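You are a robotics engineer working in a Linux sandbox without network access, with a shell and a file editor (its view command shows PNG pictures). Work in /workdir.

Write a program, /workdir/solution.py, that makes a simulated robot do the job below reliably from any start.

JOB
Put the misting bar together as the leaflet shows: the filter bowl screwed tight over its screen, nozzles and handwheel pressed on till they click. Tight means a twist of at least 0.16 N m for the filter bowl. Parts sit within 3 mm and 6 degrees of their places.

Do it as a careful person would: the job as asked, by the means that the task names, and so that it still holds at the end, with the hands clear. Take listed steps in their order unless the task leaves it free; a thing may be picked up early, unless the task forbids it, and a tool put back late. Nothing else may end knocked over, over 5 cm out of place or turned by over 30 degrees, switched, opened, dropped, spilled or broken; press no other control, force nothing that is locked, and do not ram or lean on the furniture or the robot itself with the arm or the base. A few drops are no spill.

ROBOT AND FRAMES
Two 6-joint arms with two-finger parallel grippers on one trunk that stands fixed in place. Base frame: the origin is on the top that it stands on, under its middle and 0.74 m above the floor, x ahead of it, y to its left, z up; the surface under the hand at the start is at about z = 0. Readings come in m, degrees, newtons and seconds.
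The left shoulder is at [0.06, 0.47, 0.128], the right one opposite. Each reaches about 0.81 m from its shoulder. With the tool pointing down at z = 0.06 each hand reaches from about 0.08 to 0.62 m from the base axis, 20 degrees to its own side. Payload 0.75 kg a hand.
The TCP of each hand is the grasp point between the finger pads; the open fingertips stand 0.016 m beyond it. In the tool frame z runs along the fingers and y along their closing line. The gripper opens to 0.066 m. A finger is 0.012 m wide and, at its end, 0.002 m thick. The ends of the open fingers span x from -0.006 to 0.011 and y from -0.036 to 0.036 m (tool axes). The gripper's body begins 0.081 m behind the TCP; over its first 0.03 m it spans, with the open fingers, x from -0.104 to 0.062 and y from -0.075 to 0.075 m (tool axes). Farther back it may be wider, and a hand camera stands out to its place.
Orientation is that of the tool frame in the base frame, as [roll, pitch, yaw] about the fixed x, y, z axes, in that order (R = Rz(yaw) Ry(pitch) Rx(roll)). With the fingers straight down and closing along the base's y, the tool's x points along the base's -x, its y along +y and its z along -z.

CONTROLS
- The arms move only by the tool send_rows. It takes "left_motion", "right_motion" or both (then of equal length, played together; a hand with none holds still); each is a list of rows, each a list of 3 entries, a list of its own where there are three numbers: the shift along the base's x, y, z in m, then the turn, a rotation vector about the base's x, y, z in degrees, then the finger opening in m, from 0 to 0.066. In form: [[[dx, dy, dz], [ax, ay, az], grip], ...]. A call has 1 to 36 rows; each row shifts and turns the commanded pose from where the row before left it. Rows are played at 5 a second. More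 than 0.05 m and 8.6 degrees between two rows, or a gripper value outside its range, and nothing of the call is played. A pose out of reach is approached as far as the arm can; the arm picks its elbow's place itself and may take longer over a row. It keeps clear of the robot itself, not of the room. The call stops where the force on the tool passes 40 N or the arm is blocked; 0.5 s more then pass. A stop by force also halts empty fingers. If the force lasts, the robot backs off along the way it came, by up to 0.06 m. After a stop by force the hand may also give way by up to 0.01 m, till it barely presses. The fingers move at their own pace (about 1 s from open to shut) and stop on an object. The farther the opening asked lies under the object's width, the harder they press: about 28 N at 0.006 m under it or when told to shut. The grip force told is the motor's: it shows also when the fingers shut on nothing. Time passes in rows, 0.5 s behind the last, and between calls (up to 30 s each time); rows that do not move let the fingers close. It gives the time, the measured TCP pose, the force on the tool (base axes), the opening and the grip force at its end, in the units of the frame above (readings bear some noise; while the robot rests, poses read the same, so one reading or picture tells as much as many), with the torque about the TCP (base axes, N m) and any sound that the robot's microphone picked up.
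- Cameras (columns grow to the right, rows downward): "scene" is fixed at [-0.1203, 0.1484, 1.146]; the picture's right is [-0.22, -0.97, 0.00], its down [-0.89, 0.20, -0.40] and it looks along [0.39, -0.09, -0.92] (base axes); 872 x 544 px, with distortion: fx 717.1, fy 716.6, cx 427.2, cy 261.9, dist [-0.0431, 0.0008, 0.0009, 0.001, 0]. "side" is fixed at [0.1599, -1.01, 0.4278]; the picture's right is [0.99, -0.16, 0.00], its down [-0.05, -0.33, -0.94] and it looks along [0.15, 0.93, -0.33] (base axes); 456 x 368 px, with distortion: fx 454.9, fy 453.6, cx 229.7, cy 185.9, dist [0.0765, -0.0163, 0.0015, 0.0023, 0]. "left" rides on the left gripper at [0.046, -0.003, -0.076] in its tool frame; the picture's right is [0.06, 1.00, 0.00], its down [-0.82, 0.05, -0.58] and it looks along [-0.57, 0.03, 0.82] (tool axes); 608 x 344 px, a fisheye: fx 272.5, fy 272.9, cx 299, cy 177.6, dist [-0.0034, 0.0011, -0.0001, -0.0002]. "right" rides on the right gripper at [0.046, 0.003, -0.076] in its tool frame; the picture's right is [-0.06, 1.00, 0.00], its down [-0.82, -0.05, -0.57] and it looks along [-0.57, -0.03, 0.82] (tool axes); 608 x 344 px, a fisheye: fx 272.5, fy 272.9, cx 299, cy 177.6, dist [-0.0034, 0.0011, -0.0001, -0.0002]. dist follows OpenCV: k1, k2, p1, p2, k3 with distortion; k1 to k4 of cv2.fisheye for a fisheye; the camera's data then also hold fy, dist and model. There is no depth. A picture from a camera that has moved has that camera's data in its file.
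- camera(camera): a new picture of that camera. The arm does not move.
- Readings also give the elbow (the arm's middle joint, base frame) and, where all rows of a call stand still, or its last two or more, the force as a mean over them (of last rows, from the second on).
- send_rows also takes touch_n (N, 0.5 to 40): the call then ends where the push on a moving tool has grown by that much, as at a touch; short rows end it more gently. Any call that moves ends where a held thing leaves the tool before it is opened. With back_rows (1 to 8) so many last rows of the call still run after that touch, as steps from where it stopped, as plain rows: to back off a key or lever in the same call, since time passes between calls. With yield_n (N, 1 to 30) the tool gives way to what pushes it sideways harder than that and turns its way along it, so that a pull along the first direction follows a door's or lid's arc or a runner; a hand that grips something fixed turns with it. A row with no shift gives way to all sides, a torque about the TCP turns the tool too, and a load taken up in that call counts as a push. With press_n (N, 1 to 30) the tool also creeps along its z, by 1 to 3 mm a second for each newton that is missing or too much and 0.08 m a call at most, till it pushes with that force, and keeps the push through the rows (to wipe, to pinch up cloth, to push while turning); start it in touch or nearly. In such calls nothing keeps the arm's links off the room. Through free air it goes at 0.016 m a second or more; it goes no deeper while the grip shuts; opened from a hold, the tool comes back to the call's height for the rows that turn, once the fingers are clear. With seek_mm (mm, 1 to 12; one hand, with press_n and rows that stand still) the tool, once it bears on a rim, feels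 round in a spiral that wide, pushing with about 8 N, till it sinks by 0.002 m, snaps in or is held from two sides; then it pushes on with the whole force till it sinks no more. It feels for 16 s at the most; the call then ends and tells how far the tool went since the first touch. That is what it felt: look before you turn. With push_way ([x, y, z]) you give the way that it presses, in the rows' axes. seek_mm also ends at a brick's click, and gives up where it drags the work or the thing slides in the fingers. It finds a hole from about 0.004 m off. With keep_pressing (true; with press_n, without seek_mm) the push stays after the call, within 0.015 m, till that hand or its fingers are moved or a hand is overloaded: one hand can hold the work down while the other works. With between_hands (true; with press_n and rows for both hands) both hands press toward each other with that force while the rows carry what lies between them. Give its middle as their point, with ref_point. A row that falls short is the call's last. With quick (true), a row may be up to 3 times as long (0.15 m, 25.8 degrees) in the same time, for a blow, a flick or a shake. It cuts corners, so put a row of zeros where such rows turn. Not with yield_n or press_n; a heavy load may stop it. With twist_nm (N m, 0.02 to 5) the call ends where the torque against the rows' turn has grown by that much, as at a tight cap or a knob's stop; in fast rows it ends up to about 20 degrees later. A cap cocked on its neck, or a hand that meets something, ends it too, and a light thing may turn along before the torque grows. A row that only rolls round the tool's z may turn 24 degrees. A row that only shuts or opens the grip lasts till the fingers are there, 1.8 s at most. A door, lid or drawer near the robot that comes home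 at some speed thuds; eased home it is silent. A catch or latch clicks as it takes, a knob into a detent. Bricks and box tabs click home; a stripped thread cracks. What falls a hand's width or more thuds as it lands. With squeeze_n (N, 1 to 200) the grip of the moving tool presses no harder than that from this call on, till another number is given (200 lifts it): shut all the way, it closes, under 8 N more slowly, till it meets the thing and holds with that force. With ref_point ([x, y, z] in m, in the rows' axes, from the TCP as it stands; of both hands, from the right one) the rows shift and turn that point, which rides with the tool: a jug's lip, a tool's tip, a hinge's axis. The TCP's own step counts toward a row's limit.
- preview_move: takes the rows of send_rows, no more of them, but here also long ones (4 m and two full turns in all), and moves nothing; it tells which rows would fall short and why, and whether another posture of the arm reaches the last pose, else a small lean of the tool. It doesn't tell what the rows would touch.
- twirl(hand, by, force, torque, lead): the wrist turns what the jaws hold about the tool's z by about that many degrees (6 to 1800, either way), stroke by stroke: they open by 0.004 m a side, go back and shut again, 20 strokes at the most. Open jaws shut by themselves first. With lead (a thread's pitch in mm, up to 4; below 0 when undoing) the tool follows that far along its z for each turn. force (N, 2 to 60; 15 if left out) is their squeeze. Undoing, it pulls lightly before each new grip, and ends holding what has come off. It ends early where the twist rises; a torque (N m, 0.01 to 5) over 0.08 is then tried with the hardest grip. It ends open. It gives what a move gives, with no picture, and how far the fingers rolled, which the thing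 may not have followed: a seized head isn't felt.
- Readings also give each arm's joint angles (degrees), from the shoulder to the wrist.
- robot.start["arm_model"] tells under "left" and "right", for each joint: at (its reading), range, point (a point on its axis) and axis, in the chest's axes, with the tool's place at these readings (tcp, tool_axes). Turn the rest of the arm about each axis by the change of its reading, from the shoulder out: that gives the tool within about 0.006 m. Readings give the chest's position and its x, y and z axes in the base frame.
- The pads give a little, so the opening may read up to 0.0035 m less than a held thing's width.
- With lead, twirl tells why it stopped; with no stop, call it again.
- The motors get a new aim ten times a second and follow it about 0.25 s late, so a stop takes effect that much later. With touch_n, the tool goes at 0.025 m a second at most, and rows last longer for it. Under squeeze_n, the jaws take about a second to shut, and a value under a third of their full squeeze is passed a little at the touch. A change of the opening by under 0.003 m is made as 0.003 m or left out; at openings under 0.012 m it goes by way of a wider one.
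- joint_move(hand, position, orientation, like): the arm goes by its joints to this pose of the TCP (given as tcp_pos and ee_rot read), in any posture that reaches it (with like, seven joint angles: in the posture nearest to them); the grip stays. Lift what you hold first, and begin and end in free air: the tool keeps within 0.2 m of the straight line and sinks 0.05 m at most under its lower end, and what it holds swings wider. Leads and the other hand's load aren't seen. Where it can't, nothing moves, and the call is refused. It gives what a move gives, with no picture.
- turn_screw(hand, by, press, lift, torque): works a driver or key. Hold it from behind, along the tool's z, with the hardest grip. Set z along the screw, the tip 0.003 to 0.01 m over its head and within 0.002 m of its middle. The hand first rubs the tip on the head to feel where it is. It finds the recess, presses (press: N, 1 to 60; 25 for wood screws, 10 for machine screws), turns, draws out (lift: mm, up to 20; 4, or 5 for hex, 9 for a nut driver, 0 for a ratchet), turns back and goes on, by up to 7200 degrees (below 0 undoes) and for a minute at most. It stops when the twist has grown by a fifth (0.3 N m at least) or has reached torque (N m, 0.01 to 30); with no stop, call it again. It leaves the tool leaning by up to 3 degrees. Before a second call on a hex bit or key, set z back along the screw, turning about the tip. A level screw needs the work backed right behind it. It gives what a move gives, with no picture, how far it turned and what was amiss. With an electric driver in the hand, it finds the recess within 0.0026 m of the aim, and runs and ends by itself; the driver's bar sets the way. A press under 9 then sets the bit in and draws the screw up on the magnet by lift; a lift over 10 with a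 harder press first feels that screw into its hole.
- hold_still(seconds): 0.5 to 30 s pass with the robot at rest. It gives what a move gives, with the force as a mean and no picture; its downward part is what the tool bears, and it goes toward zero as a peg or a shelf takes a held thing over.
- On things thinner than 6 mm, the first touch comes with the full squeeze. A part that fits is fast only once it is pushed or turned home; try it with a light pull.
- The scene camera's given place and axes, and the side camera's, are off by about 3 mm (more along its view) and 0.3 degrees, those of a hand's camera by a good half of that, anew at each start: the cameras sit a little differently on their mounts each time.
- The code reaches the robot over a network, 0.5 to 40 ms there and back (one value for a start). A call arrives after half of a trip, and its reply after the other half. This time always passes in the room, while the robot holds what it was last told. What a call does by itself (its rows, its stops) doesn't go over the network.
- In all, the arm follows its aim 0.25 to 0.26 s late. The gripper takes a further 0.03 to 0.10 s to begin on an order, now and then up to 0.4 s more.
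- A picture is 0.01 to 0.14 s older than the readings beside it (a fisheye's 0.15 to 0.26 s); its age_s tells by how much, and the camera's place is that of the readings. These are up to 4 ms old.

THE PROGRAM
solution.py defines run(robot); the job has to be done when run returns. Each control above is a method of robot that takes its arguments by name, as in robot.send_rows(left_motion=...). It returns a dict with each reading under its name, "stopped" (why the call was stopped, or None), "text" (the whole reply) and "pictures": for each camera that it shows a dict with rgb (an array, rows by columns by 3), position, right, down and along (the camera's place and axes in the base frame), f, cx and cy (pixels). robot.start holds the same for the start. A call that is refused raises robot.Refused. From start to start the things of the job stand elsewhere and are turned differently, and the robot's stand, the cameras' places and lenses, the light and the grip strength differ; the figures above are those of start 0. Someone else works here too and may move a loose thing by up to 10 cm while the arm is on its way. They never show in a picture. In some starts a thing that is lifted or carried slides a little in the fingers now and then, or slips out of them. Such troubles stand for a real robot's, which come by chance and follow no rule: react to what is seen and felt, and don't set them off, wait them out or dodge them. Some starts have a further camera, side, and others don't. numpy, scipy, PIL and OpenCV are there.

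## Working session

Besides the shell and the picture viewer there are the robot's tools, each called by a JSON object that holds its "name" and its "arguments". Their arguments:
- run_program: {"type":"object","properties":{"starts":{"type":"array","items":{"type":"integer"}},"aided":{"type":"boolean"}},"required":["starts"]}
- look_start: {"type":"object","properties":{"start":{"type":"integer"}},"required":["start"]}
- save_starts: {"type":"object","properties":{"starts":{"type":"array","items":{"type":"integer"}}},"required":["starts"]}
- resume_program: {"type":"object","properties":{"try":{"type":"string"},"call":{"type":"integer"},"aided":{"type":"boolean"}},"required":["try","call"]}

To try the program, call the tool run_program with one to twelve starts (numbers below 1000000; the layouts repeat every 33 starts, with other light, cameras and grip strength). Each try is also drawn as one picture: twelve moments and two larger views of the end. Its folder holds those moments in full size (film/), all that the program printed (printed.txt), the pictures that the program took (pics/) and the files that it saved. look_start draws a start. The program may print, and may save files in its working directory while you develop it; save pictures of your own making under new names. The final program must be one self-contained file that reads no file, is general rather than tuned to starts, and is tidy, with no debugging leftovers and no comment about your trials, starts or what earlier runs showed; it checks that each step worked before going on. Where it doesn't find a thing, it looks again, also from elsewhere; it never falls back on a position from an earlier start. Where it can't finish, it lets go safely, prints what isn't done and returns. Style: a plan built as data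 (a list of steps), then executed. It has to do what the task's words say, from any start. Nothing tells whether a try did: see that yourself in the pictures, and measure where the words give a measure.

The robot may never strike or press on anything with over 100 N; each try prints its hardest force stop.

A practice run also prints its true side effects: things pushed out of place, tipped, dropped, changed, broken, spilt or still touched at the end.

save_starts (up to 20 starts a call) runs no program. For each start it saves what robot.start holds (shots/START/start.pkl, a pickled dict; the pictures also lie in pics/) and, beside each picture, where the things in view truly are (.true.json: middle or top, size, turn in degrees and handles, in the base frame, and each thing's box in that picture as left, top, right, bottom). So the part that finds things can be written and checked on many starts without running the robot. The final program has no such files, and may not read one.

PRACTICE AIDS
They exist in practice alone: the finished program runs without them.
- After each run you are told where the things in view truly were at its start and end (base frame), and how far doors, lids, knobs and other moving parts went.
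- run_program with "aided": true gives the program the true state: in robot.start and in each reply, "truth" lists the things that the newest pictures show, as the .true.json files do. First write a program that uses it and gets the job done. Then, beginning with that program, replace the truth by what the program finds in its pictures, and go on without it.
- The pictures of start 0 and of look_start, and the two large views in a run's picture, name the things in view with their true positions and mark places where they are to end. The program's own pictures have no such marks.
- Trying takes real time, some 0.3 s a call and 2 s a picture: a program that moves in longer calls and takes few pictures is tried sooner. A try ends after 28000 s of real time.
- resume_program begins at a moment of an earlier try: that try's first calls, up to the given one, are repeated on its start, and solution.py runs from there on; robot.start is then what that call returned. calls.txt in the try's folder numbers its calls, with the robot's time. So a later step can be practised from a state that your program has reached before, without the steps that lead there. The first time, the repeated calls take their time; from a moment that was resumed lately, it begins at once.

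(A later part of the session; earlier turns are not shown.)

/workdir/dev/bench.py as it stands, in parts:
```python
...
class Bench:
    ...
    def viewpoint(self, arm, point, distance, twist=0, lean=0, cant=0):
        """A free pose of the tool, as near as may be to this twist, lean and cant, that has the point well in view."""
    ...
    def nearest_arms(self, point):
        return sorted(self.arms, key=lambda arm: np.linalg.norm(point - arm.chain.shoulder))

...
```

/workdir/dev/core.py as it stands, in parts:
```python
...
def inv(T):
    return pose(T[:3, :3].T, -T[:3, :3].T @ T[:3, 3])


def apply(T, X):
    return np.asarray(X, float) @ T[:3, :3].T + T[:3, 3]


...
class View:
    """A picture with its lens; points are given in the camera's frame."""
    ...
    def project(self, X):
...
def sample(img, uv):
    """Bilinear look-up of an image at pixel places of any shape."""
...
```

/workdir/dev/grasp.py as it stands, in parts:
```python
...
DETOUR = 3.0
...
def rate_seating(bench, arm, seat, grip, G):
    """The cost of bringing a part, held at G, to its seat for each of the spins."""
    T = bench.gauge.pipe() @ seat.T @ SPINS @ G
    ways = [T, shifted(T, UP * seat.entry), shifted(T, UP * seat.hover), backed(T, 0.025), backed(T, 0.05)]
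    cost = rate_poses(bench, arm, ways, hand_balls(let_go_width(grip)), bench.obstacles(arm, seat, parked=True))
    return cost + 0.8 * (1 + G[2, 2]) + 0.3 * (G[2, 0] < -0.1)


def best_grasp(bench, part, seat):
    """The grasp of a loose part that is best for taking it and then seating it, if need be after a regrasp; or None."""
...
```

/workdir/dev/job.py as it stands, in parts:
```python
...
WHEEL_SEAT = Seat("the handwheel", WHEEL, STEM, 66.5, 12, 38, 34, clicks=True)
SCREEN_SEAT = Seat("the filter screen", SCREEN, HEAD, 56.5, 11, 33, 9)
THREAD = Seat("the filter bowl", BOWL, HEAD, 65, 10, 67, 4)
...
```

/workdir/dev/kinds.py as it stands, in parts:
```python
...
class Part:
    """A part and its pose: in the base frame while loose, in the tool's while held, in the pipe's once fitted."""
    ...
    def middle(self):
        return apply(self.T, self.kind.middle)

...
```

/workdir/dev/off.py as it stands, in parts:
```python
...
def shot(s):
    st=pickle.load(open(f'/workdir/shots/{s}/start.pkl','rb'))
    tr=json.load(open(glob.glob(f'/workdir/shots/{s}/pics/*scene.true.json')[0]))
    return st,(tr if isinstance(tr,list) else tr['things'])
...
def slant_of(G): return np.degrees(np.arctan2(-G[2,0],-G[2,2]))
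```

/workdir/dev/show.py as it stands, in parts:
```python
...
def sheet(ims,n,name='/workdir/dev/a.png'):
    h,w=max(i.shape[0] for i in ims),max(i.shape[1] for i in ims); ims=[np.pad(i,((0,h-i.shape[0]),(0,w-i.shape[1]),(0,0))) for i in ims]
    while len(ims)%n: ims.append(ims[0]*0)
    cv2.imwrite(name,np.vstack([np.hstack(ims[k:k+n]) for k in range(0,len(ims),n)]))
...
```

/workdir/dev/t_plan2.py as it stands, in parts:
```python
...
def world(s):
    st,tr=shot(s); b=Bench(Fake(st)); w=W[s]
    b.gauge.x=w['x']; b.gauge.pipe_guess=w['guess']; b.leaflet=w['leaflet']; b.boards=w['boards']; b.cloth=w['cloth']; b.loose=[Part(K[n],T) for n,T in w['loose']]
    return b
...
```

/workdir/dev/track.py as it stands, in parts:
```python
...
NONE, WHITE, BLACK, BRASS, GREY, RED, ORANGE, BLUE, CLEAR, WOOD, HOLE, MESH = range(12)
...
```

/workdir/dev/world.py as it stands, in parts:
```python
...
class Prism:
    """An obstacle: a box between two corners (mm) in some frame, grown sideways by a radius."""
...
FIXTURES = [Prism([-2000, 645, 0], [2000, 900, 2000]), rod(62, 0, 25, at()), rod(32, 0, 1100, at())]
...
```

```bash
cd /workdir/dev && cat grasp.py rig.py wrap.py log.py tri.sh
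```

```text
from look import *

SPINS = np.array([about_z(a) for a in np.radians(np.arange(0, 360, 10))])
SLANTS = sorted({side * slant for slant in (0, 15, 30, 45, 60, 75, 90, 110, 130, 150) for side in (-1, 1)} | {180}, key=abs)
DETOUR = 3.0
Grasp = namedtuple("Grasp", "cost arm grip G opening")


def hold(grip, slant, aside=3):
    """The tool's pose in a part's frame; slant is the angle (degrees) of the fingers from the part's axis."""
    a = np.radians(slant)
    R = np.array([[-np.cos(a), 0, np.sin(a)], [0, 1, 0], [-np.sin(a), 0, -np.cos(a)]])
    if grip.by_ends:
        R = R @ turn(UP * np.pi / 2)
    return pose(R, (UP * grip.height - R @ [aside, 0, grip.depth]) * MM)


def backed(T, distance):
    return T @ pose(p=[0, 0, -distance])


def stand_off(kind, G):
    """How far the tool has to draw back from the pose G on a part to be clear of it and see it."""
    return 0.045 + max((np.array([0, kind.length]) - G[2, 3]) * -G[2, 2]) + 0.5 * kind.radius * abs(G[2, 0])


def let_go_width(grip):
    return min(Arm.WIDEST, (grip.width + 10) * MM)


def rate_poses(bench, arm, ways, balls, obstacles):
    """A cost for each tool pose, given the poses on its way in (ways[0] are the poses themselves); infinite where the
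    arm cannot go. Room, level jaws and easy joints count for a pose."""
    ways = np.array(ways)
    Q, slack = arm.chain.inverse(ways)
    Q, slack = Q.reshape(len(ways), -1, 6), slack.reshape(len(ways), -1).min(0)
    cost = np.full(len(slack), np.inf)
    k = np.flatnonzero((slack > 0.04) & (np.abs(Q[..., 3]).max(0) < 2.75) & (np.ptp(Q, axis=0).max(1) < 0.7))
    if len(k):
        graze = 0.5 - clearance(carried(ways[0, k], balls), bench.floors, 0.5 * MM) / MM
        k = k[graze < 3]
        cost[k] = graze[graze < 3]
    if len(k):
        room = bench.room(arm, Q[:, k].reshape(-1, 6), balls, obstacles).reshape(len(ways), -1).min(0)
        soft = np.maximum(clearance(carried(ways[0, k], balls), bench.cloth), -0.01)
        strain = 0.15 * Q[0, k, 3] ** 2 + 0.04 * Q[0, k, 5] ** 2 + 0.4 * np.exp(-slack[k] / 0.15)
        risk = 2.5 * np.exp(-np.maximum(room, 0) / 0.005) + np.exp(-soft / 0.01) + 8 * ways[0, k, 2, 1] ** 2
        cost[k] += np.where(room > 0, risk + strain, np.inf)
    return cost


def rate_seating(bench, arm, seat, grip, G):
    """The cost of bringing a part, held at G, to its seat for each of the spins."""
    T = bench.gauge.pipe() @ seat.T @ SPINS @ G
    ways = [T, shifted(T, UP * seat.entry), shifted(T, UP * seat.hover), backed(T, 0.025), backed(T, 0.05)]
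    cost = rate_poses(bench, arm, ways, hand_balls(let_go_width(grip)), bench.obstacles(arm, seat, parked=True))
    return cost + 0.8 * (1 + G[2, 2]) + 0.3 * (G[2, 0] < -0.1)


def best_grasp(bench, part, seat):
    """The grasp of a loose part that is best for taking it and then seating it, if need be after a regrasp; or None."""
    best, kind = Grasp(np.inf, None, None, None, None), part.kind
    for arm in bench.nearest_arms(part.middle):
        obstacles = bench.obstacles(arm, part, parked=True)
        for grip, slant in [(g, s) for g in kind.grips for s in SLANTS if g.slants[0] <= abs(s) <= g.slants[1]]:
            G = hold(grip, slant)
            onward = min(rate_seating(bench, arm, seat, grip, G).min(), DETOUR + 0.2 * abs(G[2, 2])) + 1.5 * grip.by_ends
            for play, short, penalty in ((18, 0, 0), (9, 0, 0.5), (14, 2.5, 0.8), (7, 2.5, 1.4)):
                if onward + penalty < best.cost:
                    T, opening = part.T @ SPINS @ backed(G, short * MM), min((grip.width + play) * MM, Arm.WIDEST)
                    ways = [T, shifted(T, UP * 0.03)] + [backed(T, k * stand_off(kind, G)) for k in (0.3, 0.6, 1)]
                    cost = rate_poses(bench, arm, ways, hand_balls(opening), obstacles) + onward + penalty
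                    for failed in bench.mishaps_near(part.middle):
                        cost += 2.5 * np.exp(3 * ((T[:, :3, :3] * failed[:3, :3]).sum((1, 2)) - 3))
                    if cost.min() < best.cost:
                        best = Grasp(cost.min(), arm, grip, inv(part.T) @ T[cost.argmin()], opening)
    return best if best.arm else None


def open_spots(bench, spots, but=None):
    """How much room there is round each of some points of the table."""
    things = bench.things(but) + bench.floors[1:] + bench.cloth + [thing for arm in bench.arms for thing in stand(arm.chain)]
    return clearance(np.c_[spots + UP * 0.02, np.zeros(len(spots))][:, None], things, 0.1)


def best_pinch(bench, part):
    """An arm, its pose and its opening to pinch a part from any side, and the way to an opener place."""
    foot, opening = part.middle * [1, 1, 0], min(2 * part.kind.reach + 6 * MM, Arm.WIDEST)
    ways = np.vstack([SPINS[::3, :3, 0] * length for length in (0.04, 0.07)])
    worth = open_spots(bench, foot + ways, part) - 0.2 * np.linalg.norm(foot + ways - [0.3, 0, 0], axis=1)
    ways[:, 2] = bench.floor(foot + ways) - bench.floor(foot[None])
    grips = np.vstack([SPINS[::2] @ hold(Grip(0, 0, ()), slant) for slant in SLANTS if abs(slant) <= 45])
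    shifts = np.array([part.T[:3, 2] * along + UP * up for along in (0, -8, 8) for up in (-3, 0, 4)]) * MM
    T, options = np.vstack([shifted(grips, part.middle + shift) for shift in shifts]), []
    unsure = np.repeat(150 * np.linalg.norm(shifts + UP * 3 * MM, axis=1), len(grips))
    for arm in bench.arms:
        obstacles = bench.obstacles(arm, part, parked=True)
        for i in np.argsort(-worth)[:4]:
            poses = [T, backed(T, 0.025), backed(T, 0.05), shifted(T, UP * 0.012 + ways[i] / 2), shifted(T, ways[i])]
            cost = rate_poses(bench, arm, poses, hand_balls(opening), obstacles) + unsure - 30 * worth[i]
            options.append((cost.min(), arm, T[cost.argmin()], ways[i], opening))
    cost, *pinch = min(options, key=lambda option: option[0])
    if not np.isfinite(cost):
        raise Trouble("the %s cannot be reached" % part.kind.name)
    return pinch


def best_rest(bench, arm, owner):
    """The pose in which to set the held part down so that the owner can easily take it: in the open, standing or
    lying with its top toward the owner; failing that, leaning low."""
    part = arm.held
    spots = np.array([(x, y, 0.0) for x in np.arange(0.02, 0.56, 0.02) for y in np.arange(-0.4, 0.41, 0.02)])
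    room = open_spots(bench, spots)
    far = [np.linalg.norm(spots - a.chain.shoulder * [1, 1, 0], axis=1) for a in (owner, arm)]
    worth = room - 0.3 * np.abs(far[0] - 0.42) - 0.6 * np.maximum(far[1] - 0.48, 0) + 0.01 * bench.rng.random(len(spots))
    poses, extra = [], []
    for i in np.argsort(-worth)[:24:2]:
        toward = unit((owner.chain.shoulder - spots[i]) * [1, 1, 0])
        for T in part.kind.rests + part.kind.resting(60) + part.kind.resting(45):
            stands, lies = T[2, 2] > 0.9 and part.kind is not RISER, abs(T[2, 2]) < 0.1
            if stands or -0.1 < T[2, 2] < 0.9 and T[:3, 2] @ toward > 0.3:
                spins = SPINS if stands else SPINS[::3]
                unrest = -1 if stands else 1.5 * (1 - T[:3, 2] @ toward) + (0 if lies else 6 + 4 * T[2, 2])
                poses += list(shifted(T, spots[i]) @ spins)
                extra += [unrest - 30 * worth[i]] * len(spins)
    T = np.array(poses) @ inv(part.T)
    ways = [T, shifted(T, UP * 0.04), backed(T, 0.05)]
    cost = rate_poses(bench, arm, ways, hand_balls(let_go_width(part.grip)), bench.obstacles(arm, parked=True)) + extra
    if not np.isfinite(cost.min()):
        raise Trouble("there is no place to set the %s down" % part.kind.name)
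    return poses[cost.argmin()]


def best_meeting(bench, giver):
    """Where the giver best holds out its part, top first, and the other arm's grasp of it there."""
    part, taker, options = giver.held, giver.other, []
    grip, toward = part.kind.grips[0], np.sign(taker.chain.shoulder[1])
    for x, z, rise in [(x, z, rise) for x in (0.24, 0.32) for z in (0.26, 0.32) for rise in (0, 20)]:
        P = pose(turn([-toward * np.radians(90 - rise), 0, 0]), [x, 0, z])
        costs = []
        for arm, G in ((giver, inv(part.T)), (taker, hold(grip, 0))):
            T = P @ SPINS @ G
            costs.append(rate_poses(bench, arm, [T, backed(T, 0.06)], hand_balls(Arm.WIDEST), bench.things()))
        spins = [SPINS[cost.argmin()] for cost in costs]
        options.append((P @ spins[0], Grasp(sum(cost.min() for cost in costs), taker, grip,
                                            inv(spins[0]) @ spins[1] @ hold(grip, 0), Arm.WIDEST)))
    P, grasp = min(options, key=lambda option: option[1].cost)
    if not np.isfinite(grasp.cost):
        raise Trouble("the hands cannot meet")
    return P, grasp
from world import *
from log import *

HANDS = ("left", "right")


class Trouble(Exception):
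    """A step did not go as meant."""


class Gauge:
    """A Kalman filter for the joints' zero errors, the cameras' mounts and the pipe's place."""

    SLOT = {"left": 0, "right": 12, "scene": 24, "pipe": 30}

    def __init__(self, start, chains):
        self.chains, self.x = chains, np.zeros(36)
        self.mounts = {name: inv(chain.tool(chain.read(start, name))) @ View(start["pictures"][name]).given
                       for name, chain in chains.items()}
        arm = [np.diag(np.radians([1, 0.7, 1, 2.5, 2.5, 2.5]) ** 2), doubt_about([0, 0, 0], 0.25, 0.002)]
        self.cov = block_diag(*arm, *arm, doubt_about([0, 0, 0], 0.35, 0.004), np.zeros((6, 6)))
        self.pipe_guess = None

    def share(self, name, x, skip=0):
        first = self.SLOT[name] + skip
        return (self.x if x is None else x)[first:first + 6]

    def offsets(self, name, x=None):
        return self.share(name, x)

    def mount(self, name, x=None):
        return self.mounts[name] @ nudge(self.share(name, x, 6))

    def pipe(self, x=None):
        return self.pipe_guess @ nudge(self.share("pipe", x))

    def camera(self, view, x=None):
        if view.name == "scene":
            return view.given @ nudge(self.share("scene", x))
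        chain = self.chains[view.name]
        return chain.tool(view.read + self.offsets(view.name, x)) @ self.mount(view.name, x)

    def loosen_pipe(self, angle, shift, guess=None):
        """Allow for the pipe having turned (degrees) and slid (m) on the table, or begin anew from a guess."""
        if guess is not None:
            self.pipe_guess, self.x[30:], self.cov[30:], self.cov[:, 30:] = guess, 0, 0, 0
        self.cov[30:, 30:] += np.diag(np.array([1e-4, 1e-4, np.radians(angle), shift, shift, 1e-5]) ** 2)

    def slope(self, predict, origin, x):
        v = gap(origin, predict(x))
        return v, np.stack([gap(origin, predict(x + d)) - v for d in np.eye(36) * 1e-6], 1) / 1e-6

    def sight(self, view, solids, predict, blur, least, **how):
        """Fit solids to a picture where predict(x) expects them, and learn from the fit if it scores enough."""
        prior = predict(self.x)
        H = self.slope(predict, prior, self.x)[1]
        fit = locate(view, solids, prior, 2 * H @ self.cov @ H.T + 4 * blur, **how)
        if fit.score >= least:
            soften = np.linalg.inv(np.eye(6) + fit.info @ blur)
            info, pull, x = soften @ fit.info, soften @ fit.pull, self.x
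            for _ in range(2):
                v, H = self.slope(predict, fit.T, x)
                cov = np.linalg.solve(np.eye(36) + self.cov @ H.T @ info @ H, self.cov)
                x = self.x + cov @ H.T @ (pull - info @ (v + H @ (self.x - x)))
            self.x, self.cov = x, (cov + cov.T) / 2
        return fit


def between(A, B, shares):
    """Poses on the straight way from A to B."""
    w = rotvec(B[:3, :3] @ A[:3, :3].T)
    return np.array([pose(turn(w * s) @ A[:3, :3], A[:3, 3] + (B[:3, 3] - A[:3, 3]) * s) for s in shares])


class Arm:
    """Moves one arm to true postures, allowing for its joints' zero errors, give and friction."""

    GIVE = np.radians([0.2, 0.185, 0.17, 0.7, 0.8, 0.6])
    FRICTION = np.radians([0.24, 0.05, 0.15, 0.1, 0.12, 0.28])
    LOAD_FRICTION = np.radians([0, 0.11, 0.1, 0, 0, 0])
    WIDEST = 0.066

    def __init__(self, robot, name, gauge):
        self.robot, self.name, self.gauge, self.chain = robot, name, gauge, gauge.chains[name]
        self.side, self.trim, self.push = np.zeros(6), np.zeros(6), np.zeros(3)
        self.grip, self.clicks, self.other, self.held = self.WIDEST, 0, None, None
        self.note(robot.start)
        self.lose_aim()

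    @property
    def q(self):
        return self.read + self.gauge.offsets(self.name)

    @property
    def tool(self):
        return self.chain.tool(self.q)

    @property
    def goal(self):
        return self.wanted + self.gauge.offsets(self.name)

    @property
    def target(self):
        return self.chain.tool(self.goal)

    def note(self, reply):
        self.reply, self.read = reply, self.chain.read(reply, self.name)
        self.opening = reply[self.name + "_opening"]
        self.clicks += any(line.startswith("heard") and ("snap" in line or "click" in line)
                           for line in reply["text"].splitlines())
        said(self)  #dbg

    def lose_aim(self):
        """After a stop the commanded pose is known only roughly, till regain_aim sets it afresh."""
        self.aim, self.wanted, self.aim_known = self.chain.tool(self.read), self.read, False
        self.trim, self.push = np.zeros(6), np.zeros(3)

    def regain_aim(self):
        if not self.aim_known:
            self.side, self.trim = np.zeros(6), np.zeros(6)
            q = self.commands(self.read[None], self.side, np.zeros((1, 3)))[0]
            T = self.chain.tool(q)
            try:
                self.note(self.robot.joint_move(
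                    hand=self.name, position=T[:3, 3].tolist(), like=np.degrees(np.insert(q, 2, 0)).tolist(),
                    orientation=Rotation.from_matrix(T[:3, :3]).as_euler("xyz", degrees=True).tolist()))
            except self.robot.Refused:
                return
            self.aim, self.wanted, self.aim_known = T, self.read, True
            self.check(self.reply["stopped"])

    def check(self, stopped):
        """A stop sets the commanded poses of both arms to the measured ones."""
        if stopped:
            self.other.read = self.other.chain.read(self.reply, self.other.name)
            self.lose_aim()
            self.other.lose_aim()
            raise Trouble(stopped)

    def commands(self, reads, sides, pushes):
        """The joint aims that bring the readings there while the tool pushes with these forces."""
        points, axes, T = self.chain.forward(reads)
        effort = np.einsum("nji,ni->nj", np.cross(axes, T[:, None, :3, 3] - points), pushes)
        load, sides = self.chain.weight(reads) - effort, sides * (sides * effort > -1)
        return reads - self.GIVE * load + sides * (self.FRICTION + self.LOAD_FRICTION * np.abs(load)) + self.trim

    def send(self, aims, rest=0, **how):
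        """Play rows through these commanded poses, then so many rows at rest. Rows count to a tenth of a millimetre."""
        rows = []
        for T in aims:
            v = gap(self.aim, T)
            for left in range(1 + int(max(np.linalg.norm(v[3:]) / 0.049, np.linalg.norm(v[:3]) / 0.148)), 0, -1):
                shift = np.round((T[:3, 3] - self.aim[:3, 3]) / left, 4)
                w = np.round(np.degrees(rotvec(T[:3, :3] @ self.aim[:3, :3].T)) / left, 2)
                rows.append([shift.tolist(), w.tolist(), self.grip])
                self.aim = pose(turn(np.radians(w)) @ self.aim[:3, :3], self.aim[:3, 3] + shift)
        rows += [[[0, 0, 0], [0, 0, 0], self.grip]] * rest
        for first in range(0, len(rows), 36):
            try:
                self.note(self.robot.send_rows(**{self.name + "_motion": rows[first:first + 36]}, **how))
            except self.robot.Refused as refusal:
                self.check(str(refusal))
            self.check(self.reply["stopped"])

    def follow(self, Q, push=(0, 0, 0), rest=2, **how):
        """Go through true postures, one a row, while the tool's push changes evenly to the one given."""
        reads, sides = Q - self.gauge.offsets(self.name), []
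        for step in np.diff(np.vstack([self.wanted, reads]), axis=0):
            self.side = np.where(np.abs(step) > 3e-4, np.sign(step), self.side)
            sides.append(self.side)
        pushes = np.linspace(self.push, push, len(Q) + 1)[1:]
        self.wanted, self.push = reads[-1], pushes[-1]
        self.send(self.chain.forward(self.commands(reads, np.array(sides), pushes))[2], rest, **how)

    def roll(self, degrees, step=8.0, **how):
        """Turn the wrist about the tool's z, keeping the push."""
        change = np.eye(6)[5] * self.chain.sense * np.radians(degrees)
        shares = np.linspace(0, 1, 2 + int(abs(degrees) / step))[1:, None]
        self.follow(self.goal + change * shares, self.push, **how)

    def swing(self, q, rest=2):
        """Go evenly in all joints, easing in and out."""
        start = self.goal
        rows = 2 + int(np.linalg.norm((q - start) * [14, 14, 13, 9, 10, 9]))
        self.trim = self.trim * 0.7 ** (rows - 2)
        share = np.linspace(0, 1, rows + 1)[1:, None]
        self.follow(start + (q - start) * (share - 0.1 * np.sin(2 * np.pi * share)), rest=rest)

    def slide(self, T, step=0.012, push=(0, 0, 0), rest=2):
        """Take the tool along a straight line, by at most so much a row."""
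        start = self.target
        v = gap(start, T)
        rows = 1 + int(max(np.linalg.norm(v[3:]) / step, np.linalg.norm(v[:3]) * 0.2 / step,
                           np.linalg.norm(push - self.push) / 5))
        Q, room = self.chain.inverse(between(start, T, np.linspace(0, 1, rows + 1)[1:]))
        if room.min() < -0.1 or np.abs(np.diff(np.vstack([self.goal, Q]), axis=0)).max() > 0.8:
            raise Trouble("the way leaves the arm's reach")
        self.follow(Q, push, rest)

    def miss(self, point):
        """How far a point of the tool (in its frame) lies from where it is wanted."""
        return apply(self.tool, point) - apply(self.target, point)

    def settle(self, point, way=-UP, near=0.9 * MM):
        """Bring that point of the tool onto its line of approach. The joints stick in small moves, so each try backs
        off and comes in again."""
        T = self.target
        for _ in range(5):
            miss = self.miss(point)
            if np.linalg.norm(miss - 0.6 * way * (miss @ way)) < near:
                break
            change = -0.6 * np.linalg.pinv(self.chain.jacobian(self.q), 0.02)[:, 3:] @ miss
            self.trim = self.trim + change
            if abs(change[0]) > 3e-4:
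                self.side = np.r_[np.sign(change[0]), self.side[1:]]
            self.follow(self.chain.inverse([pose(p=-way * back * MM) @ T for back in (6, 12, 12, 6, 0)])[0])

    def fingers_to(self, opening, **how):
        self.grip = float(np.clip(opening, 0, self.WIDEST))
        self.send([], rest=2, **how)
_run=run
def run(robot):
    try: _run(robot)
    except Exception: say(traceback.format_exc()); print(traceback.format_exc()[-600:])
    say('END real %d s'%(time.time()-T0)); dump()
from core import *
import pickle, traceback, time, os
np.set_printoptions(linewidth=200,suppress=True,precision=2)
OUT=None; TRACE=[]; LOG=[]; T0=time.time(); NOW=[0]; TRUTH=[[]]
def say(*a):
    global OUT
    if OUT is None: OUT=open('out.txt','w')
    print('%4d'%NOW[0],*[round(float(x),2) if isinstance(x,(float,np.floating)) else x for x in a],file=OUT,flush=True)
def said(arm):
    r=arm.reply; NOW[0]=r['time_s']
    for l in r['text'].split('\n'):
        if l.startswith('heard') or 'short' in l or 'clear' in l: say('   ',l[:250])
def mm(v): return v*np.repeat([57.3,1000],3)
def st(arm,tag=''):
    r=arm.reply; n=arm.name
    say('   ',tag,'miss',arm.miss([0,0,.012])*1000,'F',np.array(r.get(n+'_mean force',r[n+'_ft_force'])),'open %.1f'%(arm.opening*1000),r[n+'_grasp_force'])
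def keep(tag,view,b,*things):
    LOG.append(dict(tag=tag,t=NOW[0],name=view.name,pic=dict(rgb=cv2.imencode('.png',view.rgb)[1],f=view.f[0],fy=view.f[1],cx=view.c[0],cy=view.c[1],dist=view.dist[:5],model='fisheye' if view.fisheye else '',right=view.given[:3,0],down=view.given[:3,1],along=view.given[:3,2],position=view.given[:3,3]),
        cam=b.gauge.camera(view),mount=b.gauge.mount(view.name) if view.name!='scene' else None,pipe=None if b.gauge.pipe_guess is None else b.gauge.pipe(),opening={a.name:a.opening for a in b.arms},free=cv2.imencode('.png',view.free.astype('uint8'))[1],grey=b.greys[view.name],
        boards=list(b.boards),things=[(k.name,T.copy()) for k,T in things]))
    return '#%d'%(len(LOG)-1)
def dump(): pickle.dump(LOG,open('log.pkl','wb'))
def where(part): return '%s %s tilt %.0f head %.0f sc %.2f'%(part.kind.name[-6:],(part.middle*1000).round(1),np.degrees(np.arccos(np.clip(part.T[2,2],-1,1))),np.degrees(np.arctan2(part.T[1,2],part.T[0,2])),part.score)
#!/bin/bash
for d in ../runs/$1_*; do echo "== $d snaps $(grep -c 'heard: snap' $d/out.txt) $(grep -h 'heard' $d/out.txt | grep -v 'heard: snap$' | cut -c1-40 | tr -s ' ' | tr '\n' ';')"; grep -h "TROUBLE\|SLID\|LOST\|short\|draw out\|lift 3\|Traceback" $d/out.txt | cut -c1-130; done
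```

```bash
cd /workdir/dev && cat off.py t_plan2.py t_lay.py show.py; ls ../shots/18/pics; python3 -c "
import cv2,numpy as np
ims=[cv2.imread('../shots/%d/pics/000_scene.png'%s) for s in (0,1,18,27,30,8)]
ims=[cv2.resize(i,(654,408)) for i in ims]
cv2.imwrite('a.png',np.vstack([np.hstack(ims[:2]),np.hstack(ims[2:4]),np.hstack(ims[4:])]))"
```

```text
from job import *
import job, log, json, glob, sys
def shot(s):
    st=pickle.load(open(f'/workdir/shots/{s}/start.pkl','rb'))
    tr=json.load(open(glob.glob(f'/workdir/shots/{s}/pics/*scene.true.json')[0]))
    return st,(tr if isinstance(tr,list) else tr['things'])
class Fake:
    class Refused(Exception): pass
    def __init__(s,st): s.start=st
    def camera(s,camera): return s.start
def bench_of(s):
    st,tr=shot(s); b=Bench(Fake(st)); park=b.park; b.park=lambda a:None
    survey(b); return b,tr
def slant_of(G): return np.degrees(np.arctan2(-G[2,0],-G[2,2]))
from off import *
W={**pickle.load(open('w0.pkl','rb')),**pickle.load(open('w1.pkl','rb'))}
K={k.name:k for k in KINDS}
def world(s):
    st,tr=shot(s); b=Bench(Fake(st)); w=W[s]
    b.gauge.x=w['x']; b.gauge.pipe_guess=w['guess']; b.leaflet=w['leaflet']; b.boards=w['boards']; b.cloth=w['cloth']; b.loose=[Part(K[n],T) for n,T in w['loose']]
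    return b
if __name__=='__main__':
  for s in map(int,sys.argv[1:]):
    if s not in W: continue
    b=world(s); line='%2d'%s; t0=time.time()
    for seat in [WHEEL_SEAT,SCREEN_SEAT,THREAD]+RISER_SEATS+NOZZLE_SEATS:
        P=[p for p in b.loose if p.kind is seat.kind]
        if P:
            p=P[0]
            try:
                g=best_grasp(b,p,seat); c=rate_seating(b,g.arm,seat,g.grip,g.G).min()
                line+=' %s%s%d:%.1f%s'%(seat.kind.name.split()[-1][0],g.arm.name[0].upper(),round(slant_of(g.G)) if not g.grip.by_ends else 999,g.cost-min(c,DETOUR),'+%.1f'%c if c<DETOUR else '+DET')
            except Trouble: line+=' %s:NONE%s'%(seat.kind.name.split()[-1][0],p.middle.round(2))
            b.loose.remove(p)
            if cup_round(p.kind,p.T): b.cups.append(rod(13,0,16,p.T))
        b.fitted[seat]=Part(seat.kind,seat.T)
    print(line,'%.0fs'%(time.time()-t0),flush=True)
from off import *
from show import sheet
W={**pickle.load(open('w0.pkl','rb')),**pickle.load(open('w1.pkl','rb'))}
for s in range(33):
    st,tr=shot(s); c=[t for t in tr if 'cloth' in t['name']]; l=[t for t in tr if 'leaflet' in t['name']]; w=[t for t in tr if 'wheel' in t['name']]
    L=W[s]['leaflet'] if s in W else None
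    print(s,'leaf',l[0]['centre'][:2] if l else None, None if L is None else (L[:2,3].round(3).tolist(),round(np.degrees(np.arctan2(L[1,0],L[0,0])))),'cloth',c[0]['centre'][:2] if c else None,'wheel',w[0]['centre'][:2] if w else None, np.round(st['left_tcp_pos'],2))
from job import *
import sys,glob
K={k.name:k for k in KINDS}
def unlog(d):
    p=dict(d['pic']); p['rgb']=cv2.imdecode(p['rgb'],1); v=prepare(View(p),d['grey']); v.name=d['name']; v.free=cv2.imdecode(d['free'],0).astype('float32'); return v
def logof(r): return pickle.load(open(sorted(glob.glob('/workdir/runs/%s*'%r))[0]+'/log.pkl','rb'))
def draw(d,s=1.3,things=None,crop=None):
    v=unlog(d); im=(255*(v.rgb[:,:,::-1]/255.)**.75); im[v.free==0]=im[v.free==0]*.6+np.array([60,0,60])*.4
    im=cv2.resize(im.astype('uint8'),None,fx=s,fy=s,interpolation=cv2.INTER_CUBIC); B=inv(d['cam']); things=d['things'] if things is None else things
    L=[(K[n].solids,T,(0,255,0)) for n,T in things]+[(BOARD.solids,T,(255,255,0)) for T in d['boards']]+([(PIPE,d['pipe'],(0,255,255))] if d['pipe'] is not None else [])
    for S,T,c in L:
        try: e=Outline(v,S,B@T,pitch=4)
        except Exception: continue
        for u,w in (v.project(apply(B@T,e.P))+.5)*s-.5: cv2.circle(im,(int(round(u)),int(round(w))),1 if s>2 else 0,c,-1)
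    if crop:
        u,w=(v.project(apply(B@things[0][1],K[things[0][0]].middle))*s).astype(int); im=np.pad(im,((900,900),(900,900),(0,0)))[w+900-crop:w+900+crop,u+900-crop:u+900+crop].copy()
    return im
def sheet(ims,n,name='/workdir/dev/a.png'):
    h,w=max(i.shape[0] for i in ims),max(i.shape[1] for i in ims); ims=[np.pad(i,((0,h-i.shape[0]),(0,w-i.shape[1]),(0,0))) for i in ims]
    while len(ims)%n: ims.append(ims[0]*0)
    cv2.imwrite(name,np.vstack([np.hstack(ims[k:k+n]) for k in range(0,len(ims),n)]))
if __name__=='__main__':
    L=logof(sys.argv[1]); crop=int(sys.argv[3]) if len(sys.argv)>3 else None; ims=[]
    for i in map(int,sys.argv[2].split(',')):
        im=draw(L[i],2.5 if crop else 1.28 if L[i]['name']!='scene' else .89,crop=crop); cv2.putText(im,'%d %s'%(i,L[i]['tag']),(4,18),0,.6,(0,255,255),2); ims.append(im)
    sheet(ims,min(len(ims),1560//(2*crop) if crop else 2))
000_left.json
000_left.png
000_left.true.json
000_right.json
000_right.png
000_right.true.json
000_scene.json
000_scene.png
000_scene.true.json
000_side.json
000_side.png
000_side.true.json
```

View /workdir/dev/a.png

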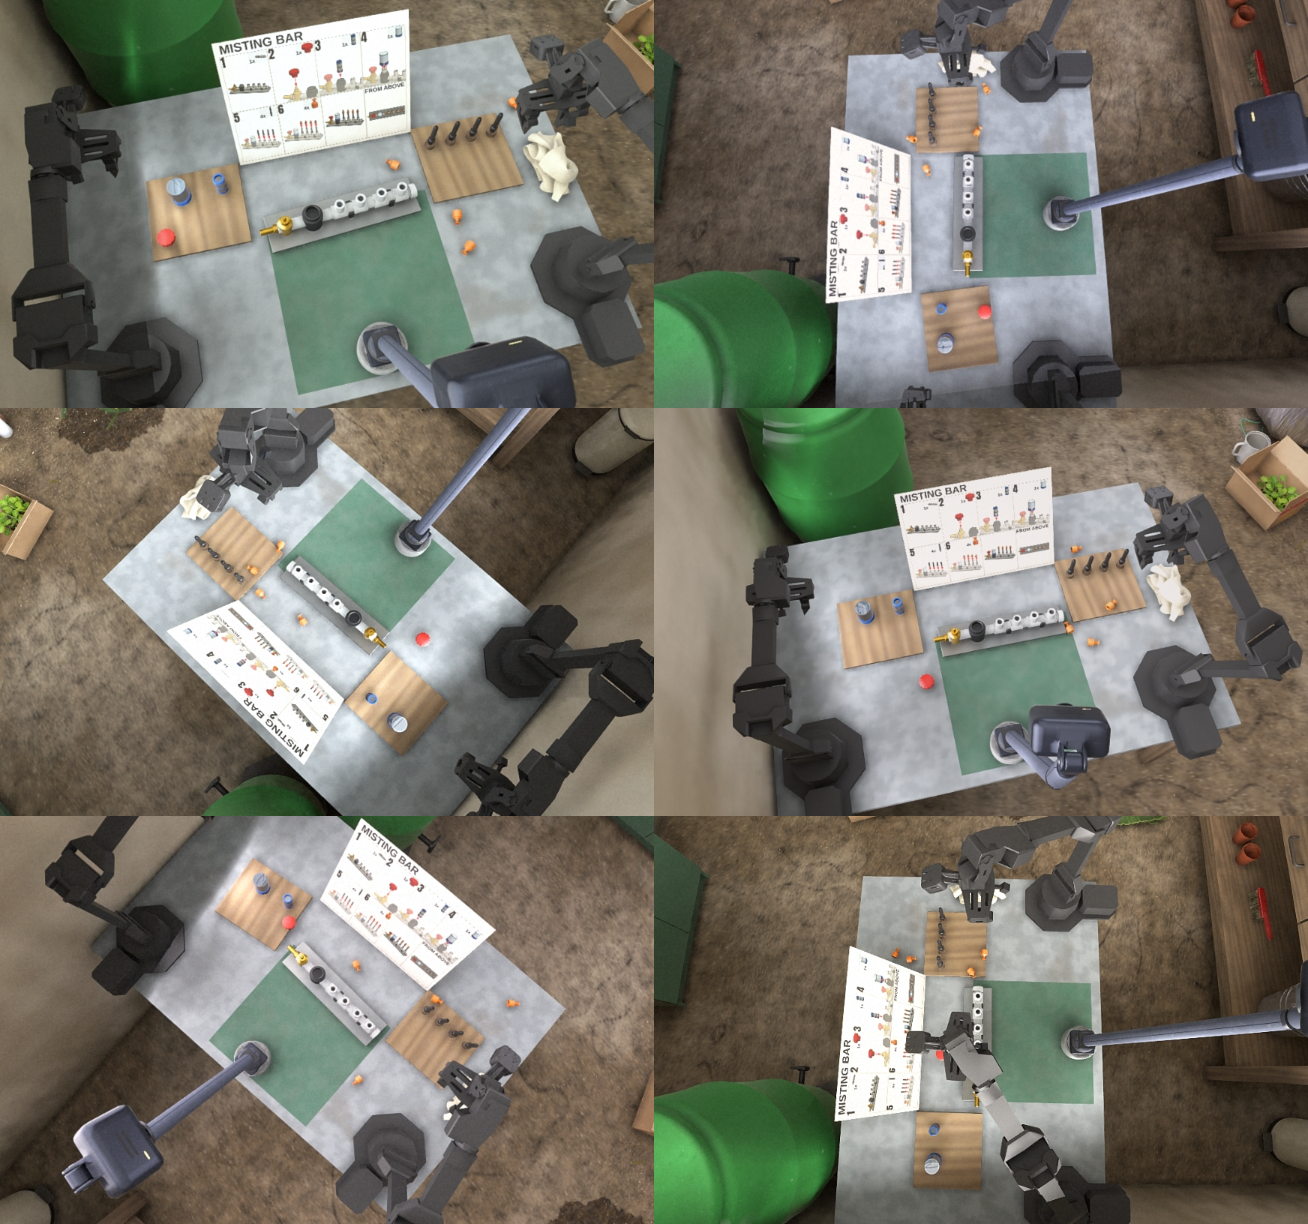

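```bash
cd /workdir/dev && export OMP_NUM_THREADS=1 OPENBLAS_NUM_THREADS=1 && python3 t_lay.py; cat > t_wall.py <<'E'
from off import *
from show import sheet
ims=[]
for s in (0,1,18,27,30,8,10,19):
    st,tr=shot(s); v=View(st['pictures']['scene'])
    x=np.arange(0.85,-0.25,-0.003); y=np.arange(0.8,-0.75,-0.003)
    X=np.stack(np.meshgrid(x,y,[0.0],indexing='ij'),-1)[:,:,0]
    im=sample(v.img,v.project(apply(inv(v.given),X)))[:,:,::-1]; im=(255*(im/255)**.6).astype('uint8').copy()
    for yy in (0.65,0.6,-0.55,-0.6):
        c=int((0.8-yy)/0.003); im[::6,c]=(0,0,255)
    for xx in (0.67,0.72,-0.125,-0.075):
        r=int((0.85-xx)/0.003); im[r,::6]=(0,0,255)
    cv2.putText(im,str(s),(4,18),0,.6,(0,255,255),2); ims.append(im)
sheet(ims,3)
E
python3 t_wall.py
```

```text
0 leaf None ([0.586, -0.006], 0) cloth [0.326, -0.501] wheel [0.331, 0.402] [0.4  0.47 0.25]
1 leaf None ([0.556, 0.008], 1) cloth [0.277, -0.5] wheel [0.238, 0.279] [0.39 0.47 0.2 ]
2 leaf None ([0.547, 0.017], -2) cloth [0.277, -0.5] wheel [0.285, 0.251] [0.4  0.47 0.27]
3 leaf None ([0.534, 0.006], 0) cloth [0.276, -0.501] wheel [0.19, 0.234] [0.39 0.47 0.2 ]
4 leaf None ([0.535, 0.009], 0) cloth [0.276, -0.501] wheel [0.389, 0.43] [0.39 0.47 0.2 ]
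5 leaf [0.53, 0.005] ([0.537, 0.007], 0) cloth [0.276, -0.501] wheel [0.496, 0.295] [0.29 0.01 0.22]
6 leaf None None cloth [0.276, -0.501] wheel [0.143, 0.257] [0.39 0.47 0.2 ]
7 leaf None ([0.534, 0.004], 0) cloth [0.277, -0.5] wheel [0.35, 0.115] [0.4  0.47 0.24]
8 leaf [0.58, 0.005] None cloth [0.326, -0.501] wheel [0.418, 0.044] [0.35 0.04 0.22]
9 leaf None ([0.562, -0.002], 0) cloth [0.276, -0.501] wheel [0.308, 0.43] [0.39 0.47 0.2 ]
10 leaf [0.58, 0.005] ([0.58, 0.007], 0) cloth [0.326, -0.501] wheel [0.538, 0.304] [0.35 0.05 0.22]
11 leaf None ([0.537, 0.005], 0) cloth [0.276, -0.501] wheel [0.19, 0.305] [0.4  0.47 0.26]
12 leaf None ([0.534, 0.009], -1) cloth [0.276, -0.501] wheel [0.529, 0.252] [0.39 0.47 0.2 ]
13 leaf [0.53, 0.005] ([0.532, 0.008], 0) cloth [0.276, -0.501] wheel [0.268, 0.275] [0.29 0.02 0.22]
14 leaf None ([0.549, -0.008], 2) cloth [0.276, -0.501] wheel [0.286, 0.365] [0.39 0.47 0.2 ]
15 leaf None ([0.535, 0.001], 0) cloth [0.276, -0.501] wheel [0.163, 0.312] [0.39 0.47 0.2 ]
16 leaf None None cloth [0.277, -0.5] wheel [0.382, 0.045] [0.4  0.47 0.28]
17 leaf None ([0.535, 0.007], 0) cloth [0.277, -0.5] wheel [0.375, 0.121] [0.39 0.47 0.2 ]
18 leaf None ([0.581, -0.049], 0) cloth [0.327, -0.55] wheel [0.206, 0.217] [0.39 0.47 0.2 ]
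19 leaf None ([0.608, 0.003], -2) cloth [0.326, -0.501] wheel [0.371, 0.495] [0.39 0.47 0.24]
20 leaf None ([0.527, 0.005], 0) cloth [0.276, -0.5] wheel [0.571, 0.325] [0.39 0.47 0.2 ]
21 leaf None ([0.56, 0.001], 1) cloth [0.276, -0.501] wheel [0.26, 0.34] [0.39 0.47 0.2 ]
22 leaf None ([0.541, 0.008], 0) cloth [0.277, -0.5] wheel [0.551, 0.369] [0.4  0.47 0.25]
23 leaf [0.53, 0.005] None cloth [0.276, -0.501] wheel [0.317, 0.232] [0.34 0.07 0.22]
24 leaf [0.548, 0.015] ([0.55, 0.02], 2) cloth [0.276, -0.501] wheel [0.405, 0.425] [0.35 0.05 0.22]
25 leaf None ([0.537, 0.002], 0) cloth [0.277, -0.5] wheel [0.159, 0.341] [0.39 0.47 0.2 ]
26 leaf None ([0.557, 0.014], 1) cloth [0.277, -0.5] wheel [0.52, 0.293] [0.39 0.47 0.2 ]
27 leaf None ([0.579, -0.046], 1) cloth [0.326, -0.551] wheel [0.203, 0.177] [0.39 0.47 0.2 ]
28 leaf [0.553, -0.018] ([0.555, -0.008], 1) cloth [0.276, -0.501] wheel [0.21, 0.369] [0.29 0.01 0.22]
29 leaf [0.53, 0.005] ([0.53, 0.002], 0) cloth [0.276, -0.501] wheel [0.385, 0.085] [ 0.29 -0.    0.23]
30 leaf None ([0.58, -0.04], 0) cloth [0.327, -0.55] wheel [0.366, 0.183] [0.4  0.47 0.28]
31 leaf [0.548, -0.001] ([0.55, -0.002], 2) cloth [0.276, -0.501] wheel [0.379, 0.141] [0.4  0.47 0.29]
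32 leaf None ([0.53, 0.004], 0) cloth [0.276, -0.501] wheel [0.344, 0.175] [0.4  0.47 0.29]
```

View /workdir/dev/a.png

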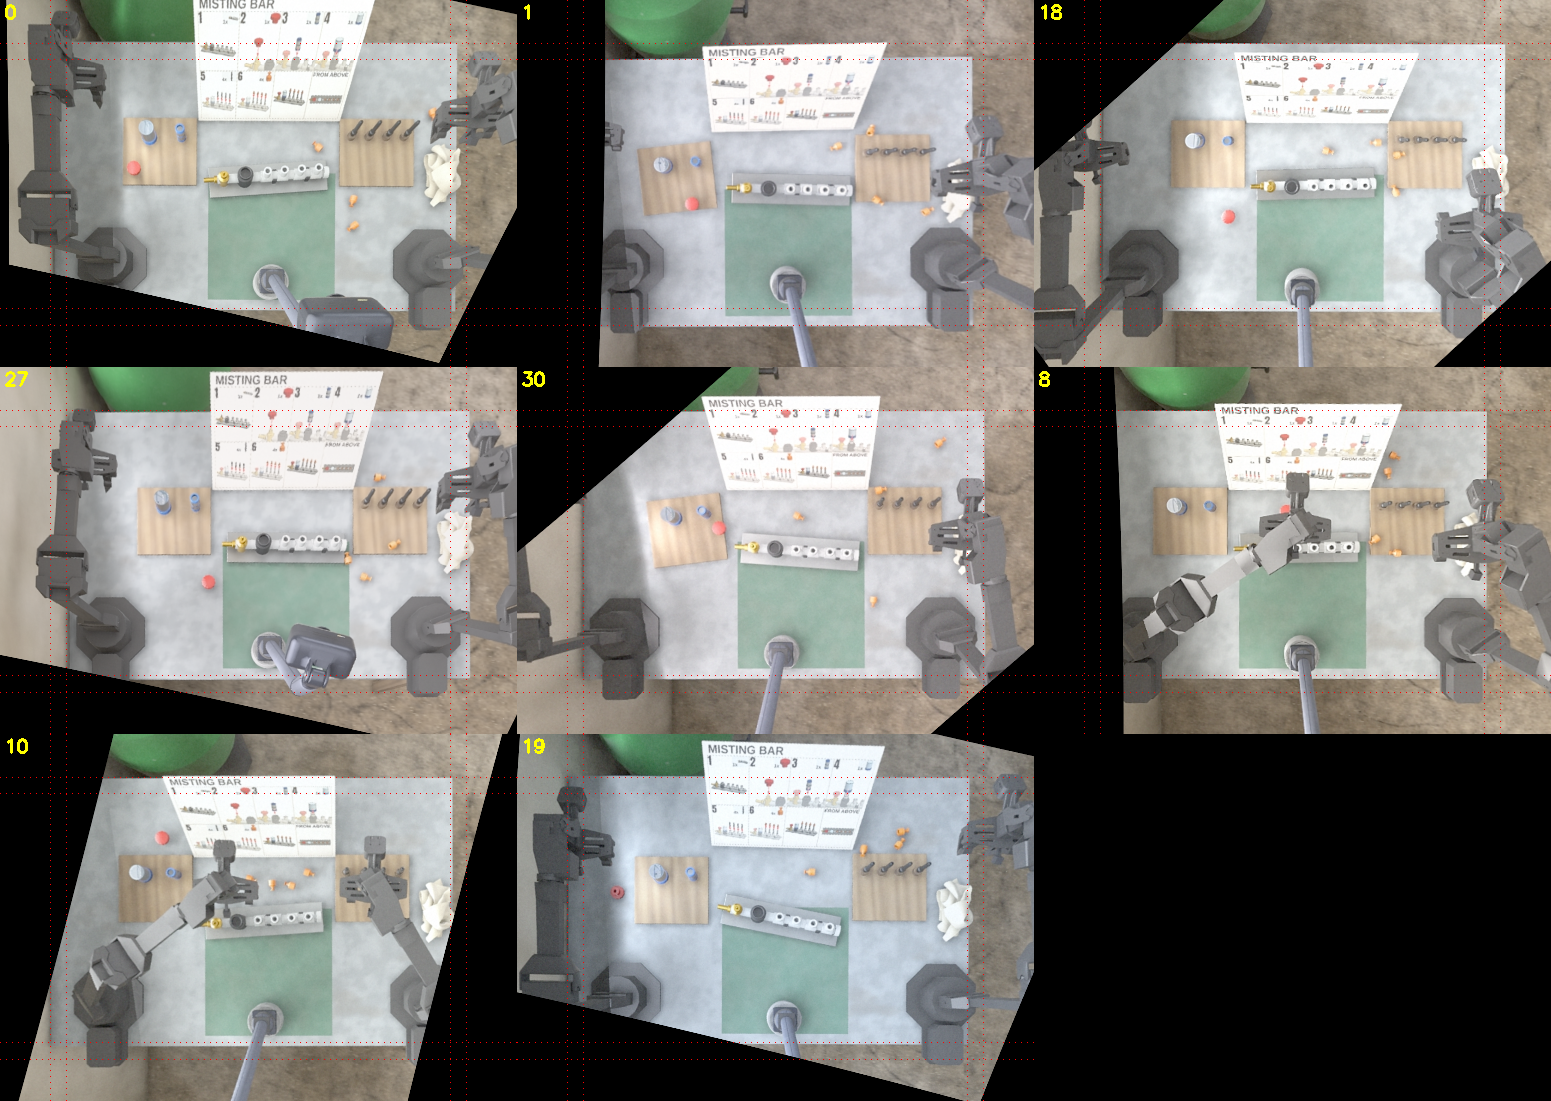

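```bash
cd /workdir/dev && export OMP_NUM_THREADS=1 OPENBLAS_NUM_THREADS=1 && cat > t_wall2.py <<'E'
from t_plan2 import *
import bench as B
wall=float(sys.argv[1])
FIXTURES[0]=Prism([-2000, wall, 0], [2000, 900, 2000])
for s in (0,1,3,4,11,15,18,19,25,27,28,30,9,21):
    b=world(s); line='%2d'%s
    for seat in [WHEEL_SEAT,SCREEN_SEAT,THREAD]:
        P=[p for p in b.loose if p.kind is seat.kind]
        if P:
            p=P[0]
            arm=b.nearest_arms(p.middle)[0]
            v=b.viewpoint(arm,p.middle,0.085+0.6*p.kind.length,lean=35)
            g=best_grasp(b,p,seat)
            if g is None: line+=' NONE%s'%p.middle.round(2)
            else:
                c=rate_seating(b,g.arm,seat,g.grip,g.G).min()
                line+=' %s%s%s%d:%.1f%s'%(seat.kind.name.split()[-1][0],'' if v is not None else '(noview)',g.arm.name[0].upper(),round(slant_of(g.G)),g.cost-min(c,DETOUR),'+%.1f'%c if c<DETOUR else '+DET')
            b.loose.remove(p)
        b.fitted[seat]=Part(seat.kind,seat.T)
    print(line,flush=True)
E
(python3 t_wall2.py 645 > w645.txt &) ; python3 t_wall2.py 600 > w600.txt; sleep 3; paste w645.txt w600.txt
```

```text
 0 hL0:0.1+0.2 sL0:0.1+0.1 bL0:0.1+0.3	 0 hL0:0.1+0.2 sL0:0.1+0.1 bL0:0.1+0.3
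 1 hL0:0.1+0.2 sL0:0.1+0.1 bL0:0.1+0.3	 1 hL0:0.1+0.2 sL0:0.1+0.1 bL0:0.1+0.3
 3 hL0:0.1+0.2 sL0:0.1+0.1 bL0:0.1+0.3	 3 hL0:0.1+0.2 sL0:0.1+0.1 bL0:0.1+0.3
 4 hL0:0.1+0.2 sL0:0.1+0.1 bL0:0.1+0.3	 4 hL0:0.1+0.2 sL0:0.1+0.1 bL0:0.1+0.3
11 hL0:0.1+0.2 sL0:0.1+0.1 bL0:0.1+0.3	11 hL-15:0.1+0.2 sL0:0.1+0.1 bL0:0.1+0.3
15 hL-15:0.1+0.2 sL0:0.1+0.1 bL0:0.1+0.3	15 hL-15:0.1+0.2 sL0:0.1+0.1 bL0:0.1+0.3
18 hL0:0.1+0.2 sL0:0.1+0.1 bL0:0.1+0.3	18 hL0:0.1+0.2 sL0:0.1+0.1 bL0:0.1+0.3
19 hL0:0.1+0.2 sL0:0.1+0.1 bL0:0.1+0.3	19 hL0:0.1+0.2 sL0:0.1+0.1 bL0:0.1+0.3
25 hL-15:0.1+0.2 sL0:0.1+0.1 bL0:0.1+0.3	25 hL-15:0.1+0.2 sL0:0.1+0.1 bL0:0.1+0.3
27 hL0:0.1+0.2 sL0:0.1+0.1 bL0:0.1+0.3	27 hL0:0.1+0.2 sL0:0.1+0.1 bL0:0.1+0.3
28 hL0:0.1+0.2	28 hL-15:0.1+0.2
30 hL0:0.1+0.2 sL0:0.1+0.1 bL0:0.1+0.3	30 hL0:0.1+0.2 sL0:0.1+0.1 bL0:0.1+0.3
 9 hL0:0.1+0.2 sL0:0.1+0.1 bL0:0.1+0.3	 9 hL0:0.1+0.2 sL0:0.1+0.1 bL0:0.1+0.3
21 hL0:0.1+0.3 sL0:0.1+0.1 bL0:0.1+0.3	21 hL0:0.1+0.3 sL0:0.1+0.1 bL0:0.1+0.3
```

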